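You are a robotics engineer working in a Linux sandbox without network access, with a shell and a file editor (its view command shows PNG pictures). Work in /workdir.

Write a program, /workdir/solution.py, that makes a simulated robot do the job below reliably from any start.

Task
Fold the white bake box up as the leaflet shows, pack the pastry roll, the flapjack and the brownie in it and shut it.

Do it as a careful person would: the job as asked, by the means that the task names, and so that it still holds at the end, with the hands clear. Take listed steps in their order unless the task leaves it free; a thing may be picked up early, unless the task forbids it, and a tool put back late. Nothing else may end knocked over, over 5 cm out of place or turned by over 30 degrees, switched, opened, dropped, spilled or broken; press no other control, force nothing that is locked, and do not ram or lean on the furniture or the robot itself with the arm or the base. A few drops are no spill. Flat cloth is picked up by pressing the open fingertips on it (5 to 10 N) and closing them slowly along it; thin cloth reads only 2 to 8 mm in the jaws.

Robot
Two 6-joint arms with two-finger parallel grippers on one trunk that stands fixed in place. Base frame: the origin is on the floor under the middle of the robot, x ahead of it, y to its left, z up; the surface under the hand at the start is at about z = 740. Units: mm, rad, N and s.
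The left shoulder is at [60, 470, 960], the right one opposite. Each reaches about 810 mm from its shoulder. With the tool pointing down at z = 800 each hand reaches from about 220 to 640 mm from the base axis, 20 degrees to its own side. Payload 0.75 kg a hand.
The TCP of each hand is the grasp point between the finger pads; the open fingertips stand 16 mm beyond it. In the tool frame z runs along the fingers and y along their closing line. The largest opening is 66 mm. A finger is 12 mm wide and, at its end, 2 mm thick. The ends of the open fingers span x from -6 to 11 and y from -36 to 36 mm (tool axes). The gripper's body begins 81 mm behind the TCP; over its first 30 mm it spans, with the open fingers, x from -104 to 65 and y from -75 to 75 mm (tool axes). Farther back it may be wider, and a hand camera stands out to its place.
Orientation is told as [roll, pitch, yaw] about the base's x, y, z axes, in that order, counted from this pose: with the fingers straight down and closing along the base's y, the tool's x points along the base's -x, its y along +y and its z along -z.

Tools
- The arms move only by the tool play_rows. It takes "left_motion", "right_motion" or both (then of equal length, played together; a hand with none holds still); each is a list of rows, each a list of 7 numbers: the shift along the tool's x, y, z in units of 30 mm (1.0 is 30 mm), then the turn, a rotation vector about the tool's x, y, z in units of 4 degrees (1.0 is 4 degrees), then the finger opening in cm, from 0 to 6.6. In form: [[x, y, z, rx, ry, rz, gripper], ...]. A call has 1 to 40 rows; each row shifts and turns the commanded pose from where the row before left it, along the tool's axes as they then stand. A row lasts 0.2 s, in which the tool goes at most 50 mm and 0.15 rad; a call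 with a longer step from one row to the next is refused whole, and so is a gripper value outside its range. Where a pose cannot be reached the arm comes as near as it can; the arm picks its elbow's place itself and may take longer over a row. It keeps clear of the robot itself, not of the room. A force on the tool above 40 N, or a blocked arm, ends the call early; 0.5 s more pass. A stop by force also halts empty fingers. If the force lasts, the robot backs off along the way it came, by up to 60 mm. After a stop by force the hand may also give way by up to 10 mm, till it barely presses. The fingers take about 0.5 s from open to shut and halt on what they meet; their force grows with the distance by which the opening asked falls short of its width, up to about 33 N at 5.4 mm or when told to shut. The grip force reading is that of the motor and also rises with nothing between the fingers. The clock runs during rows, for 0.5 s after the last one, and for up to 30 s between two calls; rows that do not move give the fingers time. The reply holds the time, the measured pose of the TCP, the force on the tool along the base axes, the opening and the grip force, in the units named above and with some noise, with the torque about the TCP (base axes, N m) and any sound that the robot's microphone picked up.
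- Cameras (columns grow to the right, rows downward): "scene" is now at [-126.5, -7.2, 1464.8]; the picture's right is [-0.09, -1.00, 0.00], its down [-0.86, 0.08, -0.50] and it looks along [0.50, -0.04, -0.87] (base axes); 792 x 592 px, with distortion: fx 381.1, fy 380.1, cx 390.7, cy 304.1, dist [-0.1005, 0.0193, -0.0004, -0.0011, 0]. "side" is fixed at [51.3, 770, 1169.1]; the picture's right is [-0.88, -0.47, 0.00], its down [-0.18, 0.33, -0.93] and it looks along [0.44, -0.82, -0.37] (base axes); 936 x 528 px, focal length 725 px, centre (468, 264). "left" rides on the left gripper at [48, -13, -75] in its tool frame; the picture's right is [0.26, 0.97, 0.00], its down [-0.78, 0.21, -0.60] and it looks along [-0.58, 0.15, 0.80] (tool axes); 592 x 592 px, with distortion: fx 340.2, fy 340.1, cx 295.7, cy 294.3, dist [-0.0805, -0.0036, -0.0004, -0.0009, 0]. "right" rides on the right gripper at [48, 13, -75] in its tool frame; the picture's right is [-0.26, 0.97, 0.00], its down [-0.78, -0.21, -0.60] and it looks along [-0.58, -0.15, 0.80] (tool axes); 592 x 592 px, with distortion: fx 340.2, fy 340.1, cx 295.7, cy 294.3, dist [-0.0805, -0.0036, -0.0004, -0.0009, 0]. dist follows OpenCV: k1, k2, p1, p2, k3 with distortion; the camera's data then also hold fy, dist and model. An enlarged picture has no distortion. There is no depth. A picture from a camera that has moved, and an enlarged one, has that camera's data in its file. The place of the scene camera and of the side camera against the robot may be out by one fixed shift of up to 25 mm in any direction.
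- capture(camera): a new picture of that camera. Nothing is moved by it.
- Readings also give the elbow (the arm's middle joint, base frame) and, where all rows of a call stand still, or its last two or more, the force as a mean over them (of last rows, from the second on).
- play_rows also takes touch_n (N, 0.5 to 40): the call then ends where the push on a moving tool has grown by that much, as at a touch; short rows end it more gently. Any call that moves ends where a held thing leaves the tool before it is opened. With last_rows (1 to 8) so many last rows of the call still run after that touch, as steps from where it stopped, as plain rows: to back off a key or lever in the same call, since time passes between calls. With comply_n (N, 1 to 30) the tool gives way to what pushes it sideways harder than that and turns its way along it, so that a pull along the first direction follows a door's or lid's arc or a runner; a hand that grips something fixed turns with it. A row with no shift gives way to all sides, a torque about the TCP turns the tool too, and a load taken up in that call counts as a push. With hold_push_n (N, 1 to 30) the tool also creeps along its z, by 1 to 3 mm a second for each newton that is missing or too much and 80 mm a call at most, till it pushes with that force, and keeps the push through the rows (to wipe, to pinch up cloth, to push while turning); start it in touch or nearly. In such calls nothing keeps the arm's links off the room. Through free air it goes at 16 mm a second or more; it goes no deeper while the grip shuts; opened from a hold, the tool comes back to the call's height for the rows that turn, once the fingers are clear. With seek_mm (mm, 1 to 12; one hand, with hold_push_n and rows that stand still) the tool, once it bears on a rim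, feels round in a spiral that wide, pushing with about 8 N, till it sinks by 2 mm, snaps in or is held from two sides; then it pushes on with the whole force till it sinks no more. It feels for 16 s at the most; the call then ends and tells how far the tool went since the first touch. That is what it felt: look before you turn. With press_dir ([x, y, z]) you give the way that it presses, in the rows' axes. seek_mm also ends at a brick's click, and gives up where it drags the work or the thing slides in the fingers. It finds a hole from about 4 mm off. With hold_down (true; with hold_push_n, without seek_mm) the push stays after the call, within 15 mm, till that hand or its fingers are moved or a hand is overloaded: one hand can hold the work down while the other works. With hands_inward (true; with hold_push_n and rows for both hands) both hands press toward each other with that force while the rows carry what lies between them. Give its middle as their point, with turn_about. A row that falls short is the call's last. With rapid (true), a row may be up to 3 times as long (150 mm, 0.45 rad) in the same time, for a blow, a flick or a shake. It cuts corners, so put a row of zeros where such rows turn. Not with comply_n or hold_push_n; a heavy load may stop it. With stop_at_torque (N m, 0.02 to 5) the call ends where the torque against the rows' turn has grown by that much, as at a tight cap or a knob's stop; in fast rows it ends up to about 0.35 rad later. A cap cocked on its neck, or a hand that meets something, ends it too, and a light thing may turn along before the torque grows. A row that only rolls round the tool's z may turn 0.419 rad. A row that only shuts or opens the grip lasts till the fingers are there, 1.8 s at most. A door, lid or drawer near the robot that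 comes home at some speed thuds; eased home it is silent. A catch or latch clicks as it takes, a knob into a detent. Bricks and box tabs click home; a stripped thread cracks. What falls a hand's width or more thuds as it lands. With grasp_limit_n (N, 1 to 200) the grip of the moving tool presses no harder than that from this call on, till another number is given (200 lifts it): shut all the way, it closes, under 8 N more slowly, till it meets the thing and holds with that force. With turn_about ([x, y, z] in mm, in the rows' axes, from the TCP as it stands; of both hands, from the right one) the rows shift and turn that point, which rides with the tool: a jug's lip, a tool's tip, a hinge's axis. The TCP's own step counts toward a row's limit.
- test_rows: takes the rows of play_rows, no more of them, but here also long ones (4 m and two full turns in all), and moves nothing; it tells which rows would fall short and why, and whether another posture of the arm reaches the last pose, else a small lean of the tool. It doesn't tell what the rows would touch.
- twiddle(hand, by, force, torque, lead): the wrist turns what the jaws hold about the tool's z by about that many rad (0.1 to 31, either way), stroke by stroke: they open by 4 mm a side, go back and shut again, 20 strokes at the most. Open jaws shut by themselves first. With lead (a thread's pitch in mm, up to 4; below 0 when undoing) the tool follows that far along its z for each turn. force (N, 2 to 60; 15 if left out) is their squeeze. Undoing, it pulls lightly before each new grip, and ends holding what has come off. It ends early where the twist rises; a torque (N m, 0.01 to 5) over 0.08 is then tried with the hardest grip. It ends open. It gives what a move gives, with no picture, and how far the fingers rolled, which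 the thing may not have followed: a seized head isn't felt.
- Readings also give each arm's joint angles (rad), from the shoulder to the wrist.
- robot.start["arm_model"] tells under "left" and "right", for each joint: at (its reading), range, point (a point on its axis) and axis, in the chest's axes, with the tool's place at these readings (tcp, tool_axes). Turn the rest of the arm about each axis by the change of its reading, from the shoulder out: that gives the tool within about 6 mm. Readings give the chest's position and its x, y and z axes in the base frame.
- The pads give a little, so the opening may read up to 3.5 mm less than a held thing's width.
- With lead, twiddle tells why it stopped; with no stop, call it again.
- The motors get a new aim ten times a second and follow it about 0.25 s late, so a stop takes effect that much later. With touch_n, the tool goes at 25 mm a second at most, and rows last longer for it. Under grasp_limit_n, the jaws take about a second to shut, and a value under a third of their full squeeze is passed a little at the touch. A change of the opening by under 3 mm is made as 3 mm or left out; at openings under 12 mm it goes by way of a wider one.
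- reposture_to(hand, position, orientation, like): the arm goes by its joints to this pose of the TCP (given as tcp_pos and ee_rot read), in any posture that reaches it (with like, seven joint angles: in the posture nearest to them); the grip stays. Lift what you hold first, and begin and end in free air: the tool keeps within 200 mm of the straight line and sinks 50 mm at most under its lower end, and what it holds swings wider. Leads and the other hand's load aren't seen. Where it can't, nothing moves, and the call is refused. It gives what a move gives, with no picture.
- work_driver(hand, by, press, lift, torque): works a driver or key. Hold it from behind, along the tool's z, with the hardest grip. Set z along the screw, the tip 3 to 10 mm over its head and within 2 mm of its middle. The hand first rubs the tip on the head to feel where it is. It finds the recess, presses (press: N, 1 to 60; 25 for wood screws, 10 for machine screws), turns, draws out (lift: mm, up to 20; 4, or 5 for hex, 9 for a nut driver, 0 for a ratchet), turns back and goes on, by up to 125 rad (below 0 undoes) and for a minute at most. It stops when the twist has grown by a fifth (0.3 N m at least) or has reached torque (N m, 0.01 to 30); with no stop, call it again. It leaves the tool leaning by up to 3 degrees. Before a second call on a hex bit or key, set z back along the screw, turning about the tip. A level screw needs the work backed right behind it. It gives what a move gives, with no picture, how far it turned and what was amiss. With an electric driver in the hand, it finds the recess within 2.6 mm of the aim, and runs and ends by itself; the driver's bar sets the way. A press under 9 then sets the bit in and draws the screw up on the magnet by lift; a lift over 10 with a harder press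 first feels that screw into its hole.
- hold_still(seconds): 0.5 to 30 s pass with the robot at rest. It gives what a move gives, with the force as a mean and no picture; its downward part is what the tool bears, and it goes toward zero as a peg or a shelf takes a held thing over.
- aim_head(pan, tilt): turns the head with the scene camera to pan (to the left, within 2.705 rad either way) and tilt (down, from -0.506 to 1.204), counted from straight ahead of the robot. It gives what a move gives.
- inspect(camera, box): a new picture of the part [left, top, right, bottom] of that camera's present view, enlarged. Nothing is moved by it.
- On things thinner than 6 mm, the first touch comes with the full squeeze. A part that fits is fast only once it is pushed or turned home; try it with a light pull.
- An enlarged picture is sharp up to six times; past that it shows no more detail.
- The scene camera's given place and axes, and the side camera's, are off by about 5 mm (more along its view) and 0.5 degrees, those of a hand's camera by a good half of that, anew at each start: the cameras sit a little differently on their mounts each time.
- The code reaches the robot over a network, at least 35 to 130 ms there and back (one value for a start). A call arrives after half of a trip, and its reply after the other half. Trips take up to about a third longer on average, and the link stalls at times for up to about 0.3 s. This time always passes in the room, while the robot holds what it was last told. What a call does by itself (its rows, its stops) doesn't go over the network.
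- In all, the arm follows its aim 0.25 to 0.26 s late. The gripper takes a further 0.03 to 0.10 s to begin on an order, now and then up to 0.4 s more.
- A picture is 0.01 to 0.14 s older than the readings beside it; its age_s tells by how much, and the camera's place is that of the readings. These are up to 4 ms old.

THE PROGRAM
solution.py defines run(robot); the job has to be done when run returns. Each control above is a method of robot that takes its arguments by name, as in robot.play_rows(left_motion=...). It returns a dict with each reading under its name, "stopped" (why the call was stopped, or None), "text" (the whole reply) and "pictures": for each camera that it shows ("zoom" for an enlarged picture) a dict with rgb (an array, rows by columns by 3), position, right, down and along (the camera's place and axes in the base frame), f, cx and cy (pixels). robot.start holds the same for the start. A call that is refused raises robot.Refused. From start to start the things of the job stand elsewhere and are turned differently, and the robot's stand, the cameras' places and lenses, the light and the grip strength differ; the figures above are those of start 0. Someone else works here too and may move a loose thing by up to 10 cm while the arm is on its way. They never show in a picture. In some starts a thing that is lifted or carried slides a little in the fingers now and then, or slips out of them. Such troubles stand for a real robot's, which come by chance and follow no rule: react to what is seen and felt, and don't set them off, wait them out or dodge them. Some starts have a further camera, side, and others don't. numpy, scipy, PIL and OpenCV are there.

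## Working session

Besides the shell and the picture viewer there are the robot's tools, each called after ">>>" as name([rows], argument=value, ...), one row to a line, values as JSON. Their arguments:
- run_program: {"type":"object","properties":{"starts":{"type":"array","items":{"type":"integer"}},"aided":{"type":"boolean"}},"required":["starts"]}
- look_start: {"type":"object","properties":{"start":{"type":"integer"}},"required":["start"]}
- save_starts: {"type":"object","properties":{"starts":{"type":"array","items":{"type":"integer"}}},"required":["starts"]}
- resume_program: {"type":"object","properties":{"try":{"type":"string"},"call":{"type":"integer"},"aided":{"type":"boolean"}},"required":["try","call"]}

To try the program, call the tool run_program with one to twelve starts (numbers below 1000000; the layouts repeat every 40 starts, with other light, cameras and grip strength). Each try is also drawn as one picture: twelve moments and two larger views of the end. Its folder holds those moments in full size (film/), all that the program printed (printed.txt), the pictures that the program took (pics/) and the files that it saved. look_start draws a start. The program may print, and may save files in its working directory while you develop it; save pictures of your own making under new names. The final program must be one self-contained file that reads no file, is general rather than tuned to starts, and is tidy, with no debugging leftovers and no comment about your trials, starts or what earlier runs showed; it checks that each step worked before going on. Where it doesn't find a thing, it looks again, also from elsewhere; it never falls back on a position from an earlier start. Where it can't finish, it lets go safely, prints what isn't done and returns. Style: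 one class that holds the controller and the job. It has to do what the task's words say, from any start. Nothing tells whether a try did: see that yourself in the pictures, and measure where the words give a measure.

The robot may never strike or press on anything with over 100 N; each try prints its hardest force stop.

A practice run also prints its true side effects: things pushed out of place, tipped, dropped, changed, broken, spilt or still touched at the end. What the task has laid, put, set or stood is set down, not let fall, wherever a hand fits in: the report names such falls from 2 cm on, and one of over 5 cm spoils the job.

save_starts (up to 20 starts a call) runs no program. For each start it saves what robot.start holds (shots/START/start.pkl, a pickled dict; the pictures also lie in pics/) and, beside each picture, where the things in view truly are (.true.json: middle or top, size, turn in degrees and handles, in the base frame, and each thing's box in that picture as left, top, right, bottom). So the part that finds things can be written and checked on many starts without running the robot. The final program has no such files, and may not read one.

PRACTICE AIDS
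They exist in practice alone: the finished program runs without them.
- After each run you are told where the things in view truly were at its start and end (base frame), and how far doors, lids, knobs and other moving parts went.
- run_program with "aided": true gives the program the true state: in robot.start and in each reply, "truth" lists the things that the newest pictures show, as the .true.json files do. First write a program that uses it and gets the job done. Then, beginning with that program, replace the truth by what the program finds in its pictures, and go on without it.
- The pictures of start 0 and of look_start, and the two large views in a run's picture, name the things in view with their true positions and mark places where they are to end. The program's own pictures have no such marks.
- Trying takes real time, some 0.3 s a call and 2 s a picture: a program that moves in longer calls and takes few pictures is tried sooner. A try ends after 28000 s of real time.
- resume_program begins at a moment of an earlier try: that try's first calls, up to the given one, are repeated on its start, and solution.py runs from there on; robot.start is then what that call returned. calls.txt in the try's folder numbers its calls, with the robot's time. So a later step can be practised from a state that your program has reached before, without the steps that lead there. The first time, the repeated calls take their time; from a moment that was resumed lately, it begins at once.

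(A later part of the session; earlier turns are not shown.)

>>> run_program(starts=[145,112,113,114,115,116,117,118,119,120,121,122], aided=true)

```text
start 145: the program ran to its end; ended at 2429 s after 1039 calls; force stops 0; side effects: none; picture: runs/091_start145/film.png
truly, at the start (base frame, mm): white bake box middle [492.0, -260.0, 741.0], turned -153.0 degrees; pastry roll middle [656.0, 133.0, 758.0], turned -103.0 degrees; white bake box inside top [493.0, -262.0, 743.0], turned -153.0 degrees; flapjack middle [584.0, 154.0, 755.0], turned -112.0 degrees; brownie middle [509.0, 176.0, 756.0], turned -99.0 degrees; white bake box right front ear middle [343.0, -223.0, 741.0], turned to -0.0 degrees (shut 90.0, open 0.0); white bake box front wall middle [447.0, -171.0, 741.0], turned to -0.0 degrees (shut 90.0, open 0.0); white bake box wall top middle [434.0, -145.0, 741.0], turned to -0.0 degrees (shut 90.0, open 0.0); white bake box inner wall middle [422.0, -120.0, 741.0], turned to -0.0 degrees (shut 90.0, open 0.0); white bake box right side middle [387.0, -313.0, 741.0], turned to 0.0 degrees (shut 90.0, open 0.0); white bake box left front ear middle [552.0, -118.0, 741.0], turned to -0.0 degrees (shut 90.0, open 0.0); white bake box right back ear middle [432.0, -402.0, 741.0], turned to 0.0 degrees (shut 90.0, open 0.0); white bake box back wall middle [537.0, -349.0, 741.0], turned to -0.0 degrees (shut 90.0, open 0.0); white bake box left side middle [597.0, -208.0, 741.0], turned to 0.0 degrees (shut 90.0, open 0.0); white bake box left back ear middle [641.0, -297.0, 741.0], turned to 0.0 degrees (shut 90.0, open 0.0); white bake box right lid wing middle [486.0, -484.0, 741.0], turned to 0.0 degrees (shut 90.0, open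 0.0)
truly, at the end (base frame, mm): white bake box middle [360.0, -139.0, 741.0], turned -160.0 degrees; pastry roll middle [307.0, -163.0, 757.0], turned -67.0 degrees; white bake box inside top [361.0, -140.0, 743.0], turned -160.0 degrees; flapjack middle [415.0, -119.0, 754.0], turned -72.0 degrees; brownie middle [367.0, -152.0, 755.0], turned -160.0 degrees; orange t-shirt middle [634.0, 454.0, 775.0], its own corners (two of the hem, then the upper outer ends) [[694.0, 479.0, 741.0], [643.0, 432.0, 741.0], [528.0, 465.0, 741.0], [609.0, 493.0, 741.0]], the middle of its top edge [618.0, 475.0, 817.0], 17% lying open; white bake box right back ear middle [324.0, -227.0, 767.0], turned to 89.4 degrees (shut 90.0, open 0.0); white bake box back wall middle [385.0, -210.0, 767.0], turned to 87.5 degrees (shut 90.0, open 0.0); white bake box right lid wing middle [279.0, -172.0, 774.0], turned to 88.4 degrees (shut 90.0, open 0.0); white bake box right side middle [273.0, -169.0, 767.0], turned to 89.2 degrees (shut 90.0, open 0.0); white bake box left back ear middle [443.0, -184.0, 767.0], turned to 89.4 degrees (shut 90.0, open 0.0)
truly, parts that move: white bake box right front ear turns from 90 (shut) to 0 (open) degrees: -0 at the start, -6.9 to 141.4 on the way, 89.6 at the end; white bake box front wall turns from 90 (shut) to 0 (open) degrees: -0 at the start, -1.4 to 93.8 on the way, 89.4 at the end; white bake box wall top turns from 90 (shut) to 0 (open) degrees: -0 at the start, -0.5 to 97.3 on the way, 87.8 at the end; white bake box inner wall turns from 90 (shut) to 0 (open) degrees: -0 at the start, -1.2 to 109.5 on the way, 91.4 at the end; white bake box right side turns from 90 (shut) to 0 (open) degrees: 0 at the start, 0 to 139.6 on the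 way, 89.2 at the end; white bake box left front ear turns from 90 (shut) to 0 (open) degrees: -0 at the start, -13 to 141 on the way, 89.6 at the end; white bake box right back ear turns from 90 (shut) to 0 (open) degrees: 0 at the start, -7.2 to 151.8 on the way, 89.4 at the end; white bake box back wall turns from 90 (shut) to 0 (open) degrees: -0 at the start, -0.9 to 90.5 on the way, 87.5 at the end
ended at step 19 call 1039 time 2424.0

start 112: the program ran to its end; ended at 2101 s after 931 calls; force stops 1, the hardest at 40 N; side effects: none; picture: runs/091_start112/film.png
truly, at the start (base frame, mm): white bake box middle [396.0, -249.0, 741.0], turned 175.0 degrees; pastry roll middle [395.0, 188.0, 758.0], turned -10.0 degrees; white bake box inside top [396.0, -250.0, 743.0], turned 175.0 degrees; flapjack middle [377.0, 115.0, 755.0], turned -19.0 degrees; brownie middle [358.0, 39.0, 756.0], turned -6.0 degrees; baking sheet middle [377.0, 115.0, 744.0], turned -14.0 degrees; white bake box right front ear middle [288.0, -140.0, 741.0], turned to -0.0 degrees (shut 90.0, open 0.0); white bake box right side middle [279.0, -239.0, 741.0], turned to 0.0 degrees (shut 90.0, open 0.0); white bake box front wall middle [404.0, -149.0, 741.0], turned to -0.0 degrees (shut 90.0, open 0.0); white bake box wall top middle [406.0, -120.0, 741.0], turned to -0.0 degrees (shut 90.0, open 0.0); white bake box inner wall middle [409.0, -92.0, 741.0], turned to -0.0 degrees (shut 90.0, open 0.0); white bake box right back ear middle [271.0, -338.0, 741.0], turned to 0.0 degrees (shut 90.0, open 0.0); white bake box back wall middle [388.0, -348.0, 741.0], turned to -0.0 degrees (shut 90.0, open 0.0); white bake box left front ear middle [521.0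, -158.0, 741.0], turned to -0.0 degrees (shut 90.0, open 0.0); white bake box left side middle [513.0, -258.0, 741.0], turned to 0.0 degrees (shut 90.0, open 0.0); orange t-shirt middle [534.0, 404.0, 775.0], its own corners (two of the hem, then the upper outer ends) [[594.0, 428.0, 741.0], [543.0, 381.0, 741.0], [428.0, 415.0, 741.0], [510.0, 443.0, 741.0]], the middle of its top edge [518.0, 425.0, 817.0], 17% lying open
truly, at the end (base frame, mm): white bake box middle [371.0, -132.0, 741.0], turned -161.0 degrees; pastry roll middle [315.0, -148.0, 757.0], turned -70.0 degrees; white bake box inside top [371.0, -134.0, 743.0], turned -161.0 degrees; flapjack middle [424.0, -118.0, 754.0], turned -73.0 degrees; brownie middle [375.0, -141.0, 755.0], turned 18.0 degrees; orange t-shirt middle [534.0, 404.0, 775.0], its own corners (two of the hem, then the upper outer ends) [[594.0, 428.0, 741.0], [543.0, 381.0, 741.0], [428.0, 415.0, 741.0], [510.0, 443.0, 741.0]], the middle of its top edge [518.0, 425.0, 817.0], 17% lying open; white bake box right back ear middle [334.0, -220.0, 767.0], turned to 89.4 degrees (shut 90.0, open 0.0); white bake box back wall middle [396.0, -203.0, 767.0], turned to 87.4 degrees (shut 90.0, open 0.0); white bake box right lid wing middle [291.0, -164.0, 776.0], turned to 93.2 degrees (shut 90.0, open 0.0)
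truly, parts that move: white bake box right front ear turns from 90 (shut) to 0 (open) degrees: -0 at the start, -8 to 140.8 on the way, 89.6 at the end; white bake box right side turns from 90 (shut) to 0 (open) degrees: 0 at the start, 0 to 140.1 on the way, 89.2 at the end; white bake box front wall turns from 90 (shut) to 0 (open) degrees: -0 at the start, -1.8 to 94.5 on the way, 89.4 at the end; white bake box wall top turns from 90 (shut) to 0 (open) degrees: -0 at the start, -0.4 to 97.6 on the way, 89.5 at the end; white bake box inner wall turns from 90 (shut) to 0 (open) degrees: -0 at the start, -1.1 to 110.3 on the way, 89.7 at the end; white bake box right back ear turns from 90 (shut) to 0 (open) degrees: 0 at the start, -8.2 to 152.4 on the way, 89.4 at the end; white bake box back wall turns from 90 (shut) to 0 (open) degrees: -0 at the start, -0.3 to 90.5 on the way, 87.4 at the end; white bake box left front ear turns from 90 (shut) to 0 (open) degrees: -0 at the start, -10.3 to 137.4 on the way, 89.6 at the end
[521] pressing no harder, as stopped in row 1 (right hand): the force on the tool passed its limit at 40 N (the readings are from after the stop); the commanded pose is now the measured one
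ended at step 19 call 931 time 2096.7

start 113: the program ran to its end; ended at 2113 s after 911 calls; force stops 1, the hardest at 40 N; side effects: none; picture: runs/091_start113/film.png
truly, at the start (base frame, mm): white bake box middle [392.0, -229.0, 741.0], turned -167.0 degrees; pastry roll middle [468.0, 188.0, 758.0], turned -24.0 degrees; white bake box inside top [393.0, -230.0, 743.0], turned -167.0 degrees; flapjack middle [433.0, 122.0, 755.0], turned -33.0 degrees; brownie middle [396.0, 53.0, 756.0], turned -20.0 degrees; white bake box back wall middle [415.0, -326.0, 741.0], turned to -0.0 degrees (shut 90.0, open 0.0); white bake box right side middle [278.0, -256.0, 741.0], turned to 0.0 degrees (shut 90.0, open 0.0); white bake box right back ear middle [301.0, -352.0, 741.0], turned to 0.0 degrees (shut 90.0, open 0.0); white bake box front wall middle [369.0, -131.0, 741.0], turned to -0.0 degrees (shut 90.0, open 0.0); white bake box right front ear middle [255.0, -158.0, 741.0], turned to -0.0 degrees (shut 90.0, open 0.0); white bake box left side middle [506.0, -202.0, 741.0], turned to 0.0 degrees (shut 90.0, open 0.0); white bake box wall top middle [363.0, -103.0, 741.0], turned to -0.0 degrees (shut 90.0, open 0.0); white bake box left back ear middle [529.0, -298.0, 741.0], turned to 0.0 degrees (shut 90.0, open 0.0); white bake box inner wall middle [356.0, -76.0, 741.0], turned to -0.0 degrees (shut 90.0, open 0.0); white bake box lid middle [437.0, -418.0, 741.0], turned to 0.0 degrees (shut 90.0, open 0.0); white bake box left front ear middle [483.0, -104.0, 741.0], turned to -0.0 degrees (shut 90.0, open 0.0)
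truly, at the end (base frame, mm): white bake box middle [361.0, -144.0, 741.0], turned -162.0 degrees; pastry roll middle [304.0, -160.0, 757.0], turned -73.0 degrees; white bake box inside top [362.0, -145.0, 743.0], turned -162.0 degrees; flapjack middle [416.0, -133.0, 754.0], turned -73.0 degrees; brownie middle [365.0, -155.0, 755.0], turned 18.0 degrees; orange t-shirt middle [534.0, 454.0, 775.0], its own corners (two of the hem, then the upper outer ends) [[594.0, 478.0, 741.0], [543.0, 431.0, 741.0], [428.0, 465.0, 741.0], [510.0, 493.0, 741.0]], the middle of its top edge [518.0, 475.0, 817.0], 17% lying open; white bake box right back ear middle [323.0, -231.0, 767.0], turned to 89.4 degrees (shut 90.0, open 0.0); white bake box back wall middle [384.0, -215.0, 767.0], turned to 87.3 degrees (shut 90.0, open 0.0); lens cloth middle [487.0, -876.0, 756.0], its own corners [[459.0, -802.0, 741.0], [467.0, -883.0, 741.0], [551.0, -992.0, 741.0], [429.0, -902.0, 741.0]], 24% lying open; white bake box right lid wing middle [279.0, -174.0, 776.0], turned to 89.6 degrees (shut 90.0, open 0.0); white bake box right side middle [274.0, -172.0, 767.0], turned to 89.1 degrees (shut 90.0, open 0.0); white bake box left back ear middle [443.0, -192.0, 767.0], turned to 89.4 degrees (shut 90.0, open 0.0); white bake box lid middle [363.0, -151.0, 795.0], turned to 90.2 degrees (shut 90.0, open 0.0)
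truly, parts that move: white bake box back wall turns from 90 (shut) to 0 (open) degrees: -0 at the start, -0.9 to 90.5 on the way, 87.3 at the end; white bake box right side turns from 90 (shut) to 0 (open) degrees: 0 at the start, 0 to 136.8 on the way, 89.1 at the end; white bake box right back ear turns from 90 (shut) to 0 (open) degrees: 0 at the start, -3.2 to 152.9 on the way, 89.4 at the end; white bake box front wall turns from 90 (shut) to 0 (open) degrees: -0 at the start, -0.7 to 101.9 on the way, 89.4 at the end; white bake box right front ear turns from 90 (shut) to 0 (open) degrees: -0 at the start, -3.8 to 147.3 on the way, 89.6 at the end; white bake box left side turns from 90 (shut) to 0 (open) degrees: 0 at the start, 0 to 135.7 on the way, 89.1 at the end; white bake box wall top turns from 90 (shut) to 0 (open) degrees: -0 at the start, -0.5 to 90.6 on the way, 88.8 at the end; white bake box left back ear turns from 90 (shut) to 0 (open) degrees: 0 at the start, -2.5 to 152.4 on the way, 89.4 at the end
[857] trying again, as stopped in row 9 (left hand): the force on the tool passed its limit at 40 N (the readings are from after the stop); the commanded pose is now the measured one
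ended at step 19 call 911 time 2108.3

start 114: the program ran to its end; ended at 2212 s after 942 calls; force stops 0; side effects: none; picture: runs/091_start114/film.png
truly, at the start (base frame, mm): white bake box middle [436.0, -118.0, 741.0], turned -166.0 degrees; pastry roll middle [610.0, 177.0, 758.0], turned -86.0 degrees; white bake box inside top [436.0, -119.0, 743.0], turned -166.0 degrees; flapjack middle [535.0, 177.0, 755.0], turned -95.0 degrees; brownie middle [457.0, 177.0, 756.0], turned -82.0 degrees; white bake box inner wall middle [398.0, 35.0, 741.0], turned to -0.0 degrees (shut 90.0, open 0.0); baking sheet middle [535.0, 177.0, 744.0], turned -90.0 degrees; white bake box wall top middle [405.0, 7.0, 741.0], turned to -0.0 degrees (shut 90.0, open 0.0); white bake box front wall middle [412.0, -21.0, 741.0], turned to -0.0 degrees (shut 90.0, open 0.0); white bake box right side middle [322.0, -145.0, 741.0], turned to 0.0 degrees (shut 90.0, open 0.0); white bake box left front ear middle [525.0, 8.0, 741.0], turned to -0.0 degrees (shut 90.0, open 0.0); white bake box right back ear middle [346.0, -242.0, 741.0], turned to 0.0 degrees (shut 90.0, open 0.0); white bake box right front ear middle [298.0, -48.0, 741.0], turned to -0.0 degrees (shut 90.0, open 0.0); white bake box back wall middle [460.0, -214.0, 741.0], turned to -0.0 degrees (shut 90.0, open 0.0); white bake box right lid wing middle [380.0, -335.0, 741.0], turned to 0.0 degrees (shut 90.0, open 0.0); white bake box left side middle [549.0, -90.0, 741.0], turned to 0.0 degrees (shut 90.0, open 0.0)
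truly, at the end (base frame, mm): white bake box middle [366.0, -136.0, 741.0], turned -161.0 degrees; pastry roll middle [307.0, -158.0, 757.0], turned -67.0 degrees; white bake box inside top [366.0, -138.0, 743.0], turned -161.0 degrees; flapjack middle [419.0, -120.0, 754.0], turned -70.0 degrees; brownie middle [368.0, -146.0, 755.0], turned -161.0 degrees; orange t-shirt middle [584.0, 504.0, 775.0], its own corners (two of the hem, then the upper outer ends) [[644.0, 528.0, 741.0], [593.0, 481.0, 741.0], [478.0, 515.0, 741.0], [560.0, 543.0, 741.0]], the middle of its top edge [568.0, 525.0, 817.0], 17% lying open; white bake box right back ear middle [329.0, -224.0, 767.0], turned to 89.5 degrees (shut 90.0, open 0.0); lens cloth middle [537.0, -826.0, 756.0], its own corners [[509.0, -752.0, 741.0], [517.0, -833.0, 741.0], [601.0, -942.0, 741.0], [479.0, -852.0, 741.0]], 24% lying open; white bake box back wall middle [390.0, -207.0, 767.0], turned to 87.6 degrees (shut 90.0, open 0.0); white bake box right lid wing middle [284.0, -168.0, 772.0], turned to 89.0 degrees (shut 90.0, open 0.0); baking sheet middle [535.0, 177.0, 744.0], turned -90.0 degrees; white bake box right side middle [279.0, -166.0, 767.0], turned to 89.4 degrees (shut 90.0, open 0.0)
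truly, parts that move: white bake box inner wall turns from 90 (shut) to 0 (open) degrees: -0 at the start, -0 to 109.7 on the way, 91.9 at the end; white bake box wall top turns from 90 (shut) to 0 (open) degrees: -0 at the start, -0.5 to 90.7 on the way, 87.3 at the end; white bake box front wall turns from 90 (shut) to 0 (open) degrees: -0 at the start, -2.6 to 94.2 on the way, 89.4 at the end; white bake box right side turns from 90 (shut) to 0 (open) degrees: 0 at the start, 0 to 140.3 on the way, 89.4 at the end; white bake box left front ear turns from 90 (shut) to 0 (open) degrees: -0 at the start, -11.1 to 138.9 on the way, 89.6 at the end; white bake box right back ear turns from 90 (shut) to 0 (open) degrees: 0 at the start, -8.7 to 152.8 on the way, 89.5 at the end; white bake box right front ear turns from 90 (shut) to 0 (open) degrees: -0 at the start, -8.5 to 140.8 on the way, 89.6 at the end; white bake box back wall turns from 90 (shut) to 0 (open) degrees: -0 at the start, -0.9 to 90.5 on the way, 87.6 at the end
ended at step 19 call 942 time 2211.5

start 115: the program ran to its end; ended at 2189 s after 929 calls; force stops 0; side effects: none; picture: runs/091_start115/film.png
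truly, at the start (base frame, mm): white bake box middle [464.0, -83.0, 741.0], turned 173.0 degrees; pastry roll middle [578.0, 320.0, 758.0], turned -25.0 degrees; white bake box inside top [464.0, -85.0, 743.0], turned 173.0 degrees; flapjack middle [542.0, 254.0, 755.0], turned -34.0 degrees; brownie middle [504.0, 186.0, 756.0], turned -21.0 degrees; white bake box right back ear middle [336.0, -168.0, 741.0], turned to 0.0 degrees (shut 90.0, open 0.0); white bake box right side middle [348.0, -69.0, 741.0], turned to 0.0 degrees (shut 90.0, open 0.0); white bake box back wall middle [452.0, -182.0, 741.0], turned to -0.0 degrees (shut 90.0, open 0.0); white bake box right front ear middle [360.0, 30.0, 741.0], turned to -0.0 degrees (shut 90.0, open 0.0); white bake box right lid wing middle [335.0, -266.0, 741.0], turned to 0.0 degrees (shut 90.0, open 0.0); white bake box inner wall middle [483.0, 73.0, 741.0], turned to -0.0 degrees (shut 90.0, open 0.0); baking sheet middle [542.0, 254.0, 744.0], turned -29.0 degrees; white bake box wall top middle [480.0, 45.0, 741.0], turned to -0.0 degrees (shut 90.0, open 0.0); white bake box lid middle [441.0, -276.0, 741.0], turned to 0.0 degrees (shut 90.0, open 0.0); white bake box front wall middle [476.0, 16.0, 741.0], turned to -0.0 degrees (shut 90.0, open 0.0); white bake box left back ear middle [568.0, -196.0, 741.0], turned to 0.0 degrees (shut 90.0, open 0.0)
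truly, at the end (base frame, mm): white bake box middle [362.0, -137.0, 741.0], turned -161.0 degrees; pastry roll middle [311.0, -160.0, 757.0], turned -68.0 degrees; white bake box inside top [363.0, -138.0, 743.0], turned -161.0 degrees; flapjack middle [419.0, -123.0, 754.0], turned -71.0 degrees; brownie middle [369.0, -146.0, 755.0], turned -71.0 degrees; orange t-shirt middle [584.0, 554.0, 775.0], its own corners (two of the hem, then the upper outer ends) [[644.0, 578.0, 741.0], [593.0, 531.0, 741.0], [478.0, 565.0, 741.0], [560.0, 593.0, 741.0]], the middle of its top edge [568.0, 575.0, 817.0], 17% lying open; lens cloth middle [537.0, -776.0, 756.0], its own corners [[509.0, -702.0, 741.0], [517.0, -783.0, 741.0], [601.0, -892.0, 741.0], [479.0, -802.0, 741.0]], 24% lying open; white bake box right back ear middle [326.0, -225.0, 767.0], turned to 89.4 degrees (shut 90.0, open 0.0); baking sheet middle [542.0, 254.0, 744.0], turned -29.0 degrees; white bake box back wall middle [387.0, -208.0, 767.0], turned to 87.3 degrees (shut 90.0, open 0.0); white bake box right lid wing middle [282.0, -169.0, 777.0], turned to 91.4 degrees (shut 90.0, open 0.0); white bake box right side middle [276.0, -167.0, 767.0], turned to 89.2 degrees (shut 90.0, open 0.0)
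truly, parts that move: white bake box right back ear turns from 90 (shut) to 0 (open) degrees: 0 at the start, -9.9 to 152.3 on the way, 89.4 at the end; white bake box right side turns from 90 (shut) to 0 (open) degrees: 0 at the start, 0 to 140.9 on the way, 89.2 at the end; white bake box back wall turns from 90 (shut) to 0 (open) degrees: -0 at the start, -0.4 to 90.5 on the way, 87.3 at the end; white bake box right front ear turns from 90 (shut) to 0 (open) degrees: -0 at the start, -9.7 to 139.9 on the way, 89.6 at the end; white bake box right lid wing turns from 90 (shut) to 0 (open) degrees: 0 at the start, 0 to 154.9 on the way, 91.4 at the end; white bake box inner wall turns from 90 (shut) to 0 (open) degrees: -0 at the start, -1 to 109.1 on the way, 89.3 at the end; white bake box wall top turns from 90 (shut) to 0 (open) degrees: -0 at the start, -0.4 to 96.8 on the way, 89.9 at the end; white bake box lid turns from 90 (shut) to 0 (open) degrees: 0 at the start, -0.4 to 89.9 on the way, 89.8 at the end
ended at step 19 call 929 time 2184.4

start 116: the program ran to its end; ended at 2309 s after 999 calls; force stops 0; side effects: none; picture: runs/091_start116/film.png
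truly, at the start (base frame, mm): white bake box middle [405.0, -119.0, 741.0], turned 165.0 degrees; pastry roll middle [439.0, 145.0, 758.0], turned 167.0 degrees; white bake box inside top [404.0, -121.0, 743.0], turned 165.0 degrees; flapjack middle [460.0, 216.0, 755.0], turned 158.0 degrees; brownie middle [483.0, 291.0, 756.0], turned 171.0 degrees; baking sheet middle [460.0, 216.0, 744.0], turned 163.0 degrees; white bake box right side middle [292.0, -89.0, 741.0], turned to 0.0 degrees (shut 90.0, open 0.0); white bake box right back ear middle [266.0, -185.0, 741.0], turned to 0.0 degrees (shut 90.0, open 0.0); white bake box back wall middle [379.0, -216.0, 741.0], turned to -0.0 degrees (shut 90.0, open 0.0); white bake box right front ear middle [317.0, 7.0, 741.0], turned to -0.0 degrees (shut 90.0, open 0.0); white bake box front wall middle [430.0, -23.0, 741.0], turned to -0.0 degrees (shut 90.0, open 0.0); white bake box wall top middle [438.0, 5.0, 741.0], turned to -0.0 degrees (shut 90.0, open 0.0); white bake box inner wall middle [445.0, 32.0, 741.0], turned to -0.0 degrees (shut 90.0, open 0.0); white bake box left side middle [518.0, -149.0, 741.0], turned to 0.0 degrees (shut 90.0, open 0.0); white bake box right lid wing middle [252.0, -283.0, 741.0], turned to 0.0 degrees (shut 90.0, open 0.0); white bake box lid middle [355.0, -307.0, 741.0], turned to 0.0 degrees (shut 90.0, open 0.0)
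truly, at the end (base frame, mm): white bake box middle [367.0, -140.0, 741.0], turned -161.0 degrees; pastry roll middle [314.0, -163.0, 757.0], turned 114.0 degrees; white bake box inside top [367.0, -141.0, 743.0], turned -161.0 degrees; flapjack middle [422.0, -125.0, 754.0], turned 109.0 degrees; brownie middle [370.0, -152.0, 755.0], turned 109.0 degrees; orange t-shirt middle [534.0, 554.0, 775.0], its own corners (two of the hem, then the upper outer ends) [[594.0, 578.0, 741.0], [543.0, 531.0, 741.0], [428.0, 565.0, 741.0], [510.0, 593.0, 741.0]], the middle of its top edge [518.0, 575.0, 817.0], 17% lying open; lens cloth middle [487.0, -776.0, 756.0], its own corners [[459.0, -702.0, 741.0], [467.0, -783.0, 741.0], [551.0, -892.0, 741.0], [429.0, -802.0, 741.0]], 24% lying open; baking sheet middle [460.0, 216.0, 744.0], turned 163.0 degrees; white bake box right back ear middle [331.0, -227.0, 767.0], turned to 89.4 degrees (shut 90.0, open 0.0); white bake box back wall middle [392.0, -211.0, 767.0], turned to 87.6 degrees (shut 90.0, open 0.0); white bake box right lid wing middle [286.0, -172.0, 772.0], turned to 90.5 degrees (shut 90.0, open 0.0); white bake box right side middle [280.0, -170.0, 767.0], turned to 89.4 degrees (shut 90.0, open 0.0)
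truly, parts that move: white bake box right side turns from 90 (shut) to 0 (open) degrees: 0 at the start, 0 to 139.9 on the way, 89.4 at the end; white bake box right back ear turns from 90 (shut) to 0 (open) degrees: 0 at the start, -7.8 to 151.9 on the way, 89.4 at the end; white bake box back wall turns from 90 (shut) to 0 (open) degrees: -0 at the start, -0.8 to 90.5 on the way, 87.6 at the end; white bake box right front ear turns from 90 (shut) to 0 (open) degrees: -0 at the start, -7.6 to 142.4 on the way, 89.6 at the end; white bake box front wall turns from 90 (shut) to 0 (open) degrees: -0 at the start, -1.6 to 94.7 on the way, 89.4 at the end; white bake box wall top turns from 90 (shut) to 0 (open) degrees: -0 at the start, -0.3 to 96.3 on the way, 89.3 at the end; white bake box inner wall turns from 90 (shut) to 0 (open) degrees: -0 at the start, -0 to 110 on the way, 89.9 at the end; white bake box left side turns from 90 (shut) to 0 (open) degrees: 0 at the start, 0 to 141.2 on the way, 89.4 at the end
ended at step 19 call 999 time 2308.5

start 117: the program ran to its end; ended at 2204 s after 945 calls; force stops 1, the hardest at 40 N; side effects: none; picture: runs/091_start117/film.png
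truly, at the start (base frame, mm): white bake box middle [444.0, -159.0, 741.0], turned -170.0 degrees; pastry roll middle [432.0, 235.0, 758.0], turned 124.0 degrees; white bake box inside top [444.0, -160.0, 743.0], turned -170.0 degrees; flapjack middle [497.0, 272.0, 755.0], turned 115.0 degrees; brownie middle [565.0, 311.0, 756.0], turned 128.0 degrees; baking sheet middle [497.0, 272.0, 744.0], turned 120.0 degrees; white bake box right front ear middle [311.0, -81.0, 741.0], turned to -0.0 degrees (shut 90.0, open 0.0); white bake box inner wall middle [416.0, -4.0, 741.0], turned to -0.0 degrees (shut 90.0, open 0.0); white bake box right side middle [329.0, -179.0, 741.0], turned to 0.0 degrees (shut 90.0, open 0.0); white bake box wall top middle [421.0, -32.0, 741.0], turned to -0.0 degrees (shut 90.0, open 0.0); white bake box front wall middle [426.0, -60.0, 741.0], turned to -0.0 degrees (shut 90.0, open 0.0); white bake box left front ear middle [542.0, -39.0, 741.0], turned to -0.0 degrees (shut 90.0, open 0.0); white bake box right back ear middle [346.0, -277.0, 741.0], turned to 0.0 degrees (shut 90.0, open 0.0); white bake box back wall middle [462.0, -257.0, 741.0], turned to -0.0 degrees (shut 90.0, open 0.0); white bake box left side middle [559.0, -138.0, 741.0], turned to 0.0 degrees (shut 90.0, open 0.0); white bake box right lid wing middle [374.0, -372.0, 741.0], turned to 0.0 degrees (shut 90.0, open 0.0)
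truly, at the end (base frame, mm): white bake box middle [369.0, -136.0, 741.0], turned -162.0 degrees; pastry roll middle [315.0, -162.0, 757.0], turned 115.0 degrees; white bake box inside top [369.0, -138.0, 743.0], turned -162.0 degrees; flapjack middle [425.0, -124.0, 754.0], turned 103.0 degrees; brownie middle [372.0, -147.0, 755.0], turned 109.0 degrees; orange t-shirt middle [584.0, 554.0, 775.0], its own corners (two of the hem, then the upper outer ends) [[644.0, 578.0, 741.0], [593.0, 531.0, 741.0], [478.0, 565.0, 741.0], [560.0, 593.0, 741.0]], the middle of its top edge [568.0, 575.0, 817.0], 17% lying open; baking sheet middle [497.0, 272.0, 744.0], turned 120.0 degrees; lens cloth middle [537.0, -776.0, 756.0], its own corners [[509.0, -702.0, 741.0], [517.0, -783.0, 741.0], [601.0, -892.0, 741.0], [479.0, -802.0, 741.0]], 24% lying open; white bake box right back ear middle [331.0, -223.0, 767.0], turned to 89.4 degrees (shut 90.0, open 0.0); white bake box back wall middle [392.0, -207.0, 767.0], turned to 87.7 degrees (shut 90.0, open 0.0); white bake box right lid wing middle [287.0, -166.0, 775.0], turned to 90.2 degrees (shut 90.0, open 0.0); white bake box right side middle [281.0, -165.0, 767.0], turned to 89.1 degrees (shut 90.0, open 0.0); white bake box left back ear middle [451.0, -184.0, 767.0], turned to 89.4 degrees (shut 90.0, open 0.0)
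truly, parts that move: white bake box right front ear turns from 90 (shut) to 0 (open) degrees: -0 at the start, -5.7 to 145.4 on the way, 89.6 at the end; white bake box inner wall turns from 90 (shut) to 0 (open) degrees: -0 at the start, -0 to 111.1 on the way, 90.5 at the end; white bake box right side turns from 90 (shut) to 0 (open) degrees: 0 at the start, 0 to 134.4 on the way, 89.1 at the end; white bake box wall top turns from 90 (shut) to 0 (open) degrees: -0 at the start, -0.4 to 89.7 on the way, 88.7 at the end; white bake box front wall turns from 90 (shut) to 0 (open) degrees: -0 at the start, -0.6 to 100.8 on the way, 89.4 at the end; white bake box left front ear turns from 90 (shut) to 0 (open) degrees: -0 at the start, -11.2 to 137.2 on the way, 89.6 at the end; white bake box right back ear turns from 90 (shut) to 0 (open) degrees: 0 at the start, -1.7 to 153 on the way, 89.4 at the end; white bake box back wall turns from 90 (shut) to 0 (open) degrees: -0 at the start, -0.8 to 90.5 on the way, 87.7 at the end
[663] trying again, as stopped in row 2 (right hand): the force on the tool passed its limit at 40 N (the readings are from after the stop); the commanded pose is now the measured one
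ended at step 19 call 945 time 2199.0

start 118: the program ran to its end; ended at 2426 s after 1049 calls; force stops 0; side effects: none; picture: runs/091_start118/film.png
truly, at the start (base frame, mm): white bake box middle [389.0, -33.0, 741.0], turned 162.0 degrees; pastry roll middle [381.0, 373.0, 758.0], turned 51.0 degrees; white bake box inside top [388.0, -35.0, 743.0], turned 162.0 degrees; flapjack middle [436.0, 322.0, 755.0], turned 42.0 degrees; brownie middle [493.0, 269.0, 756.0], turned 55.0 degrees; white bake box back wall middle [358.0, -128.0, 741.0], turned to -0.0 degrees (shut 90.0, open 0.0); white bake box right side middle [277.0, 3.0, 741.0], turned to 0.0 degrees (shut 90.0, open 0.0); white bake box right back ear middle [247.0, -92.0, 741.0], turned to 0.0 degrees (shut 90.0, open 0.0); white bake box front wall middle [419.0, 62.0, 741.0], turned to -0.0 degrees (shut 90.0, open 0.0); white bake box left side middle [500.0, -69.0, 741.0], turned to 0.0 degrees (shut 90.0, open 0.0); white bake box right front ear middle [308.0, 98.0, 741.0], turned to -0.0 degrees (shut 90.0, open 0.0); white bake box left back ear middle [470.0, -164.0, 741.0], turned to 0.0 degrees (shut 90.0, open 0.0); white bake box wall top middle [428.0, 89.0, 741.0], turned to -0.0 degrees (shut 90.0, open 0.0); white bake box lid middle [329.0, -218.0, 741.0], turned to 0.0 degrees (shut 90.0, open 0.0); baking sheet middle [436.0, 322.0, 744.0], turned 47.0 degrees; white bake box right lid wing middle [227.0, -188.0, 741.0], turned to 0.0 degrees (shut 90.0, open 0.0)
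truly, at the end (base frame, mm): white bake box middle [359.0, -134.0, 741.0], turned -160.0 degrees; pastry roll middle [309.0, -163.0, 757.0], turned -63.0 degrees; white bake box inside top [360.0, -136.0, 743.0], turned -160.0 degrees; flapjack middle [416.0, -124.0, 754.0], turned -75.0 degrees; brownie middle [364.0, -145.0, 755.0], turned 20.0 degrees; orange t-shirt middle [534.0, 604.0, 775.0], its own corners (two of the hem, then the upper outer ends) [[594.0, 628.0, 741.0], [543.0, 581.0, 741.0], [428.0, 615.0, 741.0], [510.0, 643.0, 741.0]], the middle of its top edge [518.0, 625.0, 817.0], 17% lying open; baking sheet middle [436.0, 322.0, 744.0], turned 47.0 degrees; lens cloth middle [487.0, -726.0, 756.0], its own corners [[459.0, -652.0, 741.0], [467.0, -733.0, 741.0], [551.0, -842.0, 741.0], [429.0, -752.0, 741.0]], 24% lying open; white bake box right back ear middle [323.0, -222.0, 767.0], turned to 89.4 degrees (shut 90.0, open 0.0); white bake box back wall middle [384.0, -205.0, 767.0], turned to 87.3 degrees (shut 90.0, open 0.0); white bake box right lid wing middle [278.0, -167.0, 776.0], turned to 88.8 degrees (shut 90.0, open 0.0); white bake box right side middle [273.0, -165.0, 767.0], turned to 89.1 degrees (shut 90.0, open 0.0); white bake box left back ear middle [443.0, -180.0, 767.0], turned to 89.4 degrees (shut 90.0, open 0.0)
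truly, parts that move: white bake box back wall turns from 90 (shut) to 0 (open) degrees: -0 at the start, -0.6 to 90.5 on the way, 87.3 at the end; white bake box right side turns from 90 (shut) to 0 (open) degrees: 0 at the start, 0 to 141.5 on the way, 89.1 at the end; white bake box right back ear turns from 90 (shut) to 0 (open) degrees: 0 at the start, -11.3 to 152.5 on the way, 89.4 at the end; white bake box front wall turns from 90 (shut) to 0 (open) degrees: -0 at the start, -1.1 to 93.9 on the way, 89.4 at the end; white bake box left side turns from 90 (shut) to 0 (open) degrees: 0 at the start, 0 to 141.1 on the way, 89.1 at the end; white bake box right front ear turns from 90 (shut) to 0 (open) degrees: -0 at the start, -11 to 142.5 on the way, 89.6 at the end; white bake box left back ear turns from 90 (shut) to 0 (open) degrees: 0 at the start, -10.3 to 153.5 on the way, 89.4 at the end; white bake box wall top turns from 90 (shut) to 0 (open) degrees: -0 at the start, -0.4 to 89.5 on the way, 87.8 at the end
ended at step 19 call 1049 time 2421.5

start 119: the program ran to its end; ended at 2319 s after 986 calls; force stops 0; side effects: none; picture: runs/091_start119/film.png
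truly, at the start (base frame, mm): white bake box middle [423.0, -261.0, 741.0], turned 153.0 degrees; pastry roll middle [309.0, 189.0, 758.0], turned 11.0 degrees; white bake box inside top [422.0, -262.0, 743.0], turned 153.0 degrees; flapjack middle [318.0, 114.0, 755.0], turned 2.0 degrees; brownie middle [327.0, 37.0, 756.0], turned 15.0 degrees; baking sheet middle [318.0, 114.0, 744.0], turned 7.0 degrees; white bake box right side middle [318.0, -207.0, 741.0], turned to 0.0 degrees (shut 90.0, open 0.0); white bake box right front ear middle [365.0, -118.0, 741.0], turned to -0.0 degrees (shut 90.0, open 0.0); white bake box right back ear middle [273.0, -295.0, 741.0], turned to 0.0 degrees (shut 90.0, open 0.0); white bake box front wall middle [468.0, -172.0, 741.0], turned to -0.0 degrees (shut 90.0, open 0.0); white bake box wall top middle [482.0, -146.0, 741.0], turned to -0.0 degrees (shut 90.0, open 0.0); white bake box inner wall middle [495.0, -121.0, 741.0], turned to -0.0 degrees (shut 90.0, open 0.0); white bake box back wall middle [377.0, -349.0, 741.0], turned to -0.0 degrees (shut 90.0, open 0.0); white bake box right lid wing middle [237.0, -387.0, 741.0], turned to 0.0 degrees (shut 90.0, open 0.0); white bake box left side middle [527.0, -315.0, 741.0], turned to 0.0 degrees (shut 90.0, open 0.0); white bake box left front ear middle [572.0, -226.0, 741.0], turned to -0.0 degrees (shut 90.0, open 0.0)
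truly, at the end (base frame, mm): white bake box middle [361.0, -134.0, 741.0], turned -160.0 degrees; pastry roll middle [306.0, -158.0, 757.0], turned -67.0 degrees; white bake box inside top [362.0, -136.0, 743.0], turned -160.0 degrees; flapjack middle [417.0, -116.0, 754.0], turned -71.0 degrees; brownie middle [367.0, -145.0, 755.0], turned 20.0 degrees; orange t-shirt middle [534.0, 404.0, 775.0], its own corners (two of the hem, then the upper outer ends) [[594.0, 428.0, 741.0], [543.0, 381.0, 741.0], [428.0, 415.0, 741.0], [510.0, 443.0, 741.0]], the middle of its top edge [518.0, 425.0, 817.0], 17% lying open; white bake box right back ear middle [325.0, -222.0, 767.0], turned to 89.4 degrees (shut 90.0, open 0.0); white bake box back wall middle [386.0, -205.0, 767.0], turned to 87.5 degrees (shut 90.0, open 0.0); white bake box right lid wing middle [280.0, -168.0, 772.0], turned to 88.4 degrees (shut 90.0, open 0.0); white bake box right side middle [275.0, -165.0, 767.0], turned to 89.4 degrees (shut 90.0, open 0.0); baking sheet middle [318.0, 115.0, 744.0], turned 7.0 degrees; white bake box left back ear middle [444.0, -180.0, 767.0], turned to 89.4 degrees (shut 90.0, open 0.0)
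truly, parts that move: white bake box right side turns from 90 (shut) to 0 (open) degrees: 0 at the start, 0 to 140.7 on the way, 89.4 at the end; white bake box right front ear turns from 90 (shut) to 0 (open) degrees: -0 at the start, -9.4 to 142.7 on the way, 89.6 at the end; white bake box right back ear turns from 90 (shut) to 0 (open) degrees: 0 at the start, -9.6 to 152.8 on the way, 89.4 at the end; white bake box front wall turns from 90 (shut) to 0 (open) degrees: -0 at the start, -2 to 94.3 on the way, 89.4 at the end; white bake box wall top turns from 90 (shut) to 0 (open) degrees: -0 at the start, -0.5 to 96.9 on the way, 88.6 at the end; white bake box inner wall turns from 90 (shut) to 0 (open) degrees: -0 at the start, -0 to 108.9 on the way, 90.6 at the end; white bake box back wall turns from 90 (shut) to 0 (open) degrees: -0 at the start, -0.5 to 90.5 on the way, 87.5 at the end; white bake box right lid wing turns from 90 (shut) to 0 (open) degrees: 0 at the start, 0 to 154.6 on the way, 88.4 at the end
ended at step 19 call 986 time 2319.1

start 120: the program ran to its end; ended at 2160 s after 920 calls; force stops 0; side effects: none; picture: runs/091_start120/film.png
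truly, at the start (base frame, mm): white bake box middle [388.0, -37.0, 741.0], turned -176.0 degrees; pastry roll middle [545.0, 222.0, 758.0], turned -106.0 degrees; white bake box inside top [389.0, -39.0, 743.0], turned -176.0 degrees; flapjack middle [474.0, 248.0, 755.0], turned -115.0 degrees; brownie middle [401.0, 275.0, 756.0], turned -102.0 degrees; white bake box right side middle [272.0, -46.0, 741.0], turned to 0.0 degrees (shut 90.0, open 0.0); white bake box front wall middle [381.0, 62.0, 741.0], turned to -0.0 degrees (shut 90.0, open 0.0); white bake box back wall middle [396.0, -137.0, 741.0], turned to -0.0 degrees (shut 90.0, open 0.0); white bake box right back ear middle [279.0, -145.0, 741.0], turned to 0.0 degrees (shut 90.0, open 0.0); white bake box right front ear middle [264.0, 54.0, 741.0], turned to -0.0 degrees (shut 90.0, open 0.0); white bake box wall top middle [379.0, 91.0, 741.0], turned to -0.0 degrees (shut 90.0, open 0.0); white bake box left side middle [505.0, -28.0, 741.0], turned to 0.0 degrees (shut 90.0, open 0.0); white bake box inner wall middle [377.0, 120.0, 741.0], turned to -0.0 degrees (shut 90.0, open 0.0); white bake box left back ear middle [513.0, -127.0, 741.0], turned to 0.0 degrees (shut 90.0, open 0.0); white bake box left front ear middle [498.0, 71.0, 741.0], turned to -0.0 degrees (shut 90.0, open 0.0); white bake box lid middle [403.0, -231.0, 741.0], turned to 0.0 degrees (shut 90.0, open 0.0)
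truly, at the end (base frame, mm): white bake box middle [364.0, -136.0, 741.0], turned -160.0 degrees; pastry roll middle [310.0, -158.0, 757.0], turned -70.0 degrees; white bake box inside top [364.0, -138.0, 743.0], turned -160.0 degrees; flapjack middle [420.0, -129.0, 754.0], turned -74.0 degrees; brownie middle [369.0, -148.0, 755.0], turned -160.0 degrees; orange t-shirt middle [534.0, 554.0, 775.0], its own corners (two of the hem, then the upper outer ends) [[594.0, 578.0, 741.0], [543.0, 531.0, 741.0], [428.0, 565.0, 741.0], [510.0, 593.0, 741.0]], the middle of its top edge [518.0, 575.0, 817.0], 17% lying open; lens cloth middle [487.0, -776.0, 756.0], its own corners [[459.0, -702.0, 741.0], [467.0, -783.0, 741.0], [551.0, -892.0, 741.0], [429.0, -802.0, 741.0]], 24% lying open; baking sheet middle [474.0, 248.0, 744.0], turned -110.0 degrees; white bake box right back ear middle [328.0, -224.0, 767.0], turned to 89.5 degrees (shut 90.0, open 0.0); white bake box back wall middle [389.0, -207.0, 767.0], turned to 87.6 degrees (shut 90.0, open 0.0); white bake box right lid wing middle [283.0, -169.0, 772.0], turned to 90.0 degrees (shut 90.0, open 0.0); white bake box right side middle [277.0, -167.0, 767.0], turned to 89.4 degrees (shut 90.0, open 0.0)
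truly, parts that move: white bake box right side turns from 90 (shut) to 0 (open) degrees: 0 at the start, 0 to 136.6 on the way, 89.4 at the end; white bake box front wall turns from 90 (shut) to 0 (open) degrees: -0 at the start, -0.6 to 101 on the way, 89.4 at the end; white bake box back wall turns from 90 (shut) to 0 (open) degrees: -0 at the start, -0.8 to 90.5 on the way, 87.6 at the end; white bake box right back ear turns from 90 (shut) to 0 (open) degrees: 0 at the start, -3 to 152.5 on the way, 89.5 at the end; white bake box right front ear turns from 90 (shut) to 0 (open) degrees: -0 at the start, -2.8 to 146.9 on the way, 89.6 at the end; white bake box wall top turns from 90 (shut) to 0 (open) degrees: -0 at the start, -0.5 to 89.7 on the way, 87.8 at the end; white bake box left side turns from 90 (shut) to 0 (open) degrees: 0 at the start, 0 to 137.2 on the way, 89.4 at the end; white bake box inner wall turns from 90 (shut) to 0 (open) degrees: -0 at the start, -0 to 109.8 on the way, 91.4 at the end
ended at step 19 call 920 time 2159.5

start 121: the program ran to its end; ended at 2139 s after 896 calls; force stops 0; side effects: none; picture: runs/091_start121/film.png
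truly, at the start (base frame, mm): white bake box middle [410.0, -187.0, 741.0], turned -177.0 degrees; pastry roll middle [395.0, 247.0, 758.0], turned 52.0 degrees; white bake box inside top [410.0, -189.0, 743.0], turned -177.0 degrees; flapjack middle [451.0, 197.0, 755.0], turned 43.0 degrees; brownie middle [509.0, 145.0, 756.0], turned 56.0 degrees; baking sheet middle [451.0, 197.0, 744.0], turned 48.0 degrees; white bake box right front ear middle [288.0, -94.0, 741.0], turned to -0.0 degrees (shut 90.0, open 0.0); white bake box front wall middle [404.0, -87.0, 741.0], turned to -0.0 degrees (shut 90.0, open 0.0); white bake box wall top middle [403.0, -59.0, 741.0], turned to -0.0 degrees (shut 90.0, open 0.0); white bake box right side middle [293.0, -194.0, 741.0], turned to 0.0 degrees (shut 90.0, open 0.0); white bake box inner wall middle [401.0, -30.0, 741.0], turned to -0.0 degrees (shut 90.0, open 0.0); white bake box left front ear middle [521.0, -80.0, 741.0], turned to -0.0 degrees (shut 90.0, open 0.0); white bake box right back ear middle [299.0, -293.0, 741.0], turned to 0.0 degrees (shut 90.0, open 0.0); white bake box back wall middle [416.0, -287.0, 741.0], turned to -0.0 degrees (shut 90.0, open 0.0); white bake box left side middle [527.0, -180.0, 741.0], turned to 0.0 degrees (shut 90.0, open 0.0); white bake box left back ear middle [533.0, -279.0, 741.0], turned to 0.0 degrees (shut 90.0, open 0.0)
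truly, at the end (base frame, mm): white bake box middle [362.0, -135.0, 741.0], turned -160.0 degrees; pastry roll middle [308.0, -159.0, 757.0], turned -64.0 degrees; white bake box inside top [362.0, -136.0, 743.0], turned -160.0 degrees; flapjack middle [416.0, -120.0, 754.0], turned -75.0 degrees; brownie middle [367.0, -148.0, 755.0], turned 20.0 degrees; orange t-shirt middle [534.0, 504.0, 775.0], its own corners (two of the hem, then the upper outer ends) [[594.0, 528.0, 741.0], [543.0, 481.0, 741.0], [428.0, 515.0, 741.0], [510.0, 543.0, 741.0]], the middle of its top edge [518.0, 525.0, 817.0], 17% lying open; lens cloth middle [487.0, -826.0, 756.0], its own corners [[459.0, -752.0, 741.0], [467.0, -833.0, 741.0], [551.0, -942.0, 741.0], [429.0, -852.0, 741.0]], 24% lying open; white bake box right back ear middle [327.0, -223.0, 767.0], turned to 89.4 degrees (shut 90.0, open 0.0); baking sheet middle [451.0, 197.0, 744.0], turned 48.0 degrees; white bake box back wall middle [388.0, -205.0, 767.0], turned to 87.4 degrees (shut 90.0, open 0.0); white bake box right lid wing middle [282.0, -168.0, 775.0], turned to 90.6 degrees (shut 90.0, open 0.0); white bake box right side middle [276.0, -167.0, 767.0], turned to 89.2 degrees (shut 90.0, open 0.0)
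truly, parts that move: white bake box right front ear turns from 90 (shut) to 0 (open) degrees: -0 at the start, -8.3 to 142 on the way, 89.6 at the end; white bake box front wall turns from 90 (shut) to 0 (open) degrees: -0 at the start, -1.1 to 94 on the way, 89.4 at the end; white bake box wall top turns from 90 (shut) to 0 (open) degrees: -0 at the start, -0.4 to 97.5 on the way, 89.8 at the end; white bake box right side turns from 90 (shut) to 0 (open) degrees: 0 at the start, 0 to 140.2 on the way, 89.2 at the end; white bake box inner wall turns from 90 (shut) to 0 (open) degrees: -0 at the start, -1.1 to 108.3 on the way, 89.4 at the end; white bake box left front ear turns from 90 (shut) to 0 (open) degrees: -0 at the start, -7 to 138.7 on the way, 89.6 at the end; white bake box right back ear turns from 90 (shut) to 0 (open) degrees: 0 at the start, -8.5 to 152.7 on the way, 89.4 at the end; white bake box back wall turns from 90 (shut) to 0 (open) degrees: -0 at the start, -0.9 to 90.5 on the way, 87.4 at the end
ended at step 19 call 896 time 2134.2

start 122: the program ran to its end; ended at 2420 s after 1073 calls; force stops 0; side effects: none; picture: runs/091_start122/film.png
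truly, at the start (base frame, mm): white bake box middle [417.0, -145.0, 741.0], turned -175.0 degrees; pastry roll middle [467.0, 250.0, 758.0], turned 52.0 degrees; white bake box inside top [417.0, -147.0, 743.0], turned -175.0 degrees; flapjack middle [523.0, 200.0, 755.0], turned 43.0 degrees; brownie middle [581.0, 147.0, 756.0], turned 56.0 degrees; white bake box right front ear middle [291.0, -56.0, 741.0], turned to -0.0 degrees (shut 90.0, open 0.0); white bake box right side middle [300.0, -155.0, 741.0], turned to 0.0 degrees (shut 90.0, open 0.0); white bake box front wall middle [408.0, -45.0, 741.0], turned to -0.0 degrees (shut 90.0, open 0.0); white bake box wall top middle [405.0, -17.0, 741.0], turned to -0.0 degrees (shut 90.0, open 0.0); white bake box inner wall middle [403.0, 12.0, 741.0], turned to -0.0 degrees (shut 90.0, open 0.0); white bake box right back ear middle [309.0, -254.0, 741.0], turned to 0.0 degrees (shut 90.0, open 0.0); white bake box back wall middle [426.0, -244.0, 741.0], turned to -0.0 degrees (shut 90.0, open 0.0); baking sheet middle [523.0, 200.0, 744.0], turned 48.0 degrees; white bake box left front ear middle [524.0, -35.0, 741.0], turned to -0.0 degrees (shut 90.0, open 0.0); white bake box left side middle [533.0, -134.0, 741.0], turned to 0.0 degrees (shut 90.0, open 0.0); white bake box left back ear middle [542.0, -233.0, 741.0], turned to 0.0 degrees (shut 90.0, open 0.0)
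truly, at the end (base frame, mm): white bake box middle [357.0, -135.0, 741.0], turned -161.0 degrees; pastry roll middle [304.0, -160.0, 757.0], turned -65.0 degrees; white bake box inside top [358.0, -136.0, 743.0], turned -161.0 degrees; flapjack middle [412.0, -120.0, 754.0], turned -74.0 degrees; brownie middle [362.0, -147.0, 755.0], turned 19.0 degrees; orange t-shirt middle [534.0, 504.0, 775.0], its own corners (two of the hem, then the upper outer ends) [[594.0, 528.0, 741.0], [543.0, 481.0, 741.0], [428.0, 515.0, 741.0], [510.0, 543.0, 741.0]], the middle of its top edge [518.0, 525.0, 817.0], 17% lying open; white bake box right back ear middle [320.0, -222.0, 767.0], turned to 89.5 degrees (shut 90.0, open 0.0); lens cloth middle [487.0, -826.0, 756.0], its own corners [[459.0, -752.0, 741.0], [467.0, -833.0, 741.0], [551.0, -942.0, 741.0], [429.0, -852.0, 741.0]], 24% lying open; white bake box back wall middle [381.0, -206.0, 767.0], turned to 87.6 degrees (shut 90.0, open 0.0); baking sheet middle [523.0, 200.0, 744.0], turned 48.0 degrees; white bake box right lid wing middle [276.0, -167.0, 772.0], turned to 89.4 degrees (shut 90.0, open 0.0); white bake box right side middle [270.0, -164.0, 767.0], turned to 89.4 degrees (shut 90.0, open 0.0); white bake box left back ear middle [440.0, -181.0, 767.0], turned to 89.5 degrees (shut 90.0, open 0.0)
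truly, parts that move: white bake box right front ear turns from 90 (shut) to 0 (open) degrees: -0 at the start, -6.5 to 145.8 on the way, 89.6 at the end; white bake box right side turns from 90 (shut) to 0 (open) degrees: 0 at the start, 0 to 139.1 on the way, 89.4 at the end; white bake box front wall turns from 90 (shut) to 0 (open) degrees: -0 at the start, -1.6 to 101.1 on the way, 89.5 at the end; white bake box wall top turns from 90 (shut) to 0 (open) degrees: -0 at the start, -0.5 to 89.1 on the way, 84.4 at the end; white bake box inner wall turns from 90 (shut) to 0 (open) degrees: -0 at the start, -0 to 122.8 on the way, 94.8 at the end; white bake box right back ear turns from 90 (shut) to 0 (open) degrees: 0 at the start, -6.6 to 152.8 on the way, 89.5 at the end; white bake box back wall turns from 90 (shut) to 0 (open) degrees: -0 at the start, -0.9 to 90.5 on the way, 87.6 at the end; white bake box left front ear turns from 90 (shut) to 0 (open) degrees: -0 at the start, -10 to 140.4 on the way, 89.6 at the end
[488] trying again, as the finger is caught on top of the wall
ended at step 19 call 1073 time 2419.5
```

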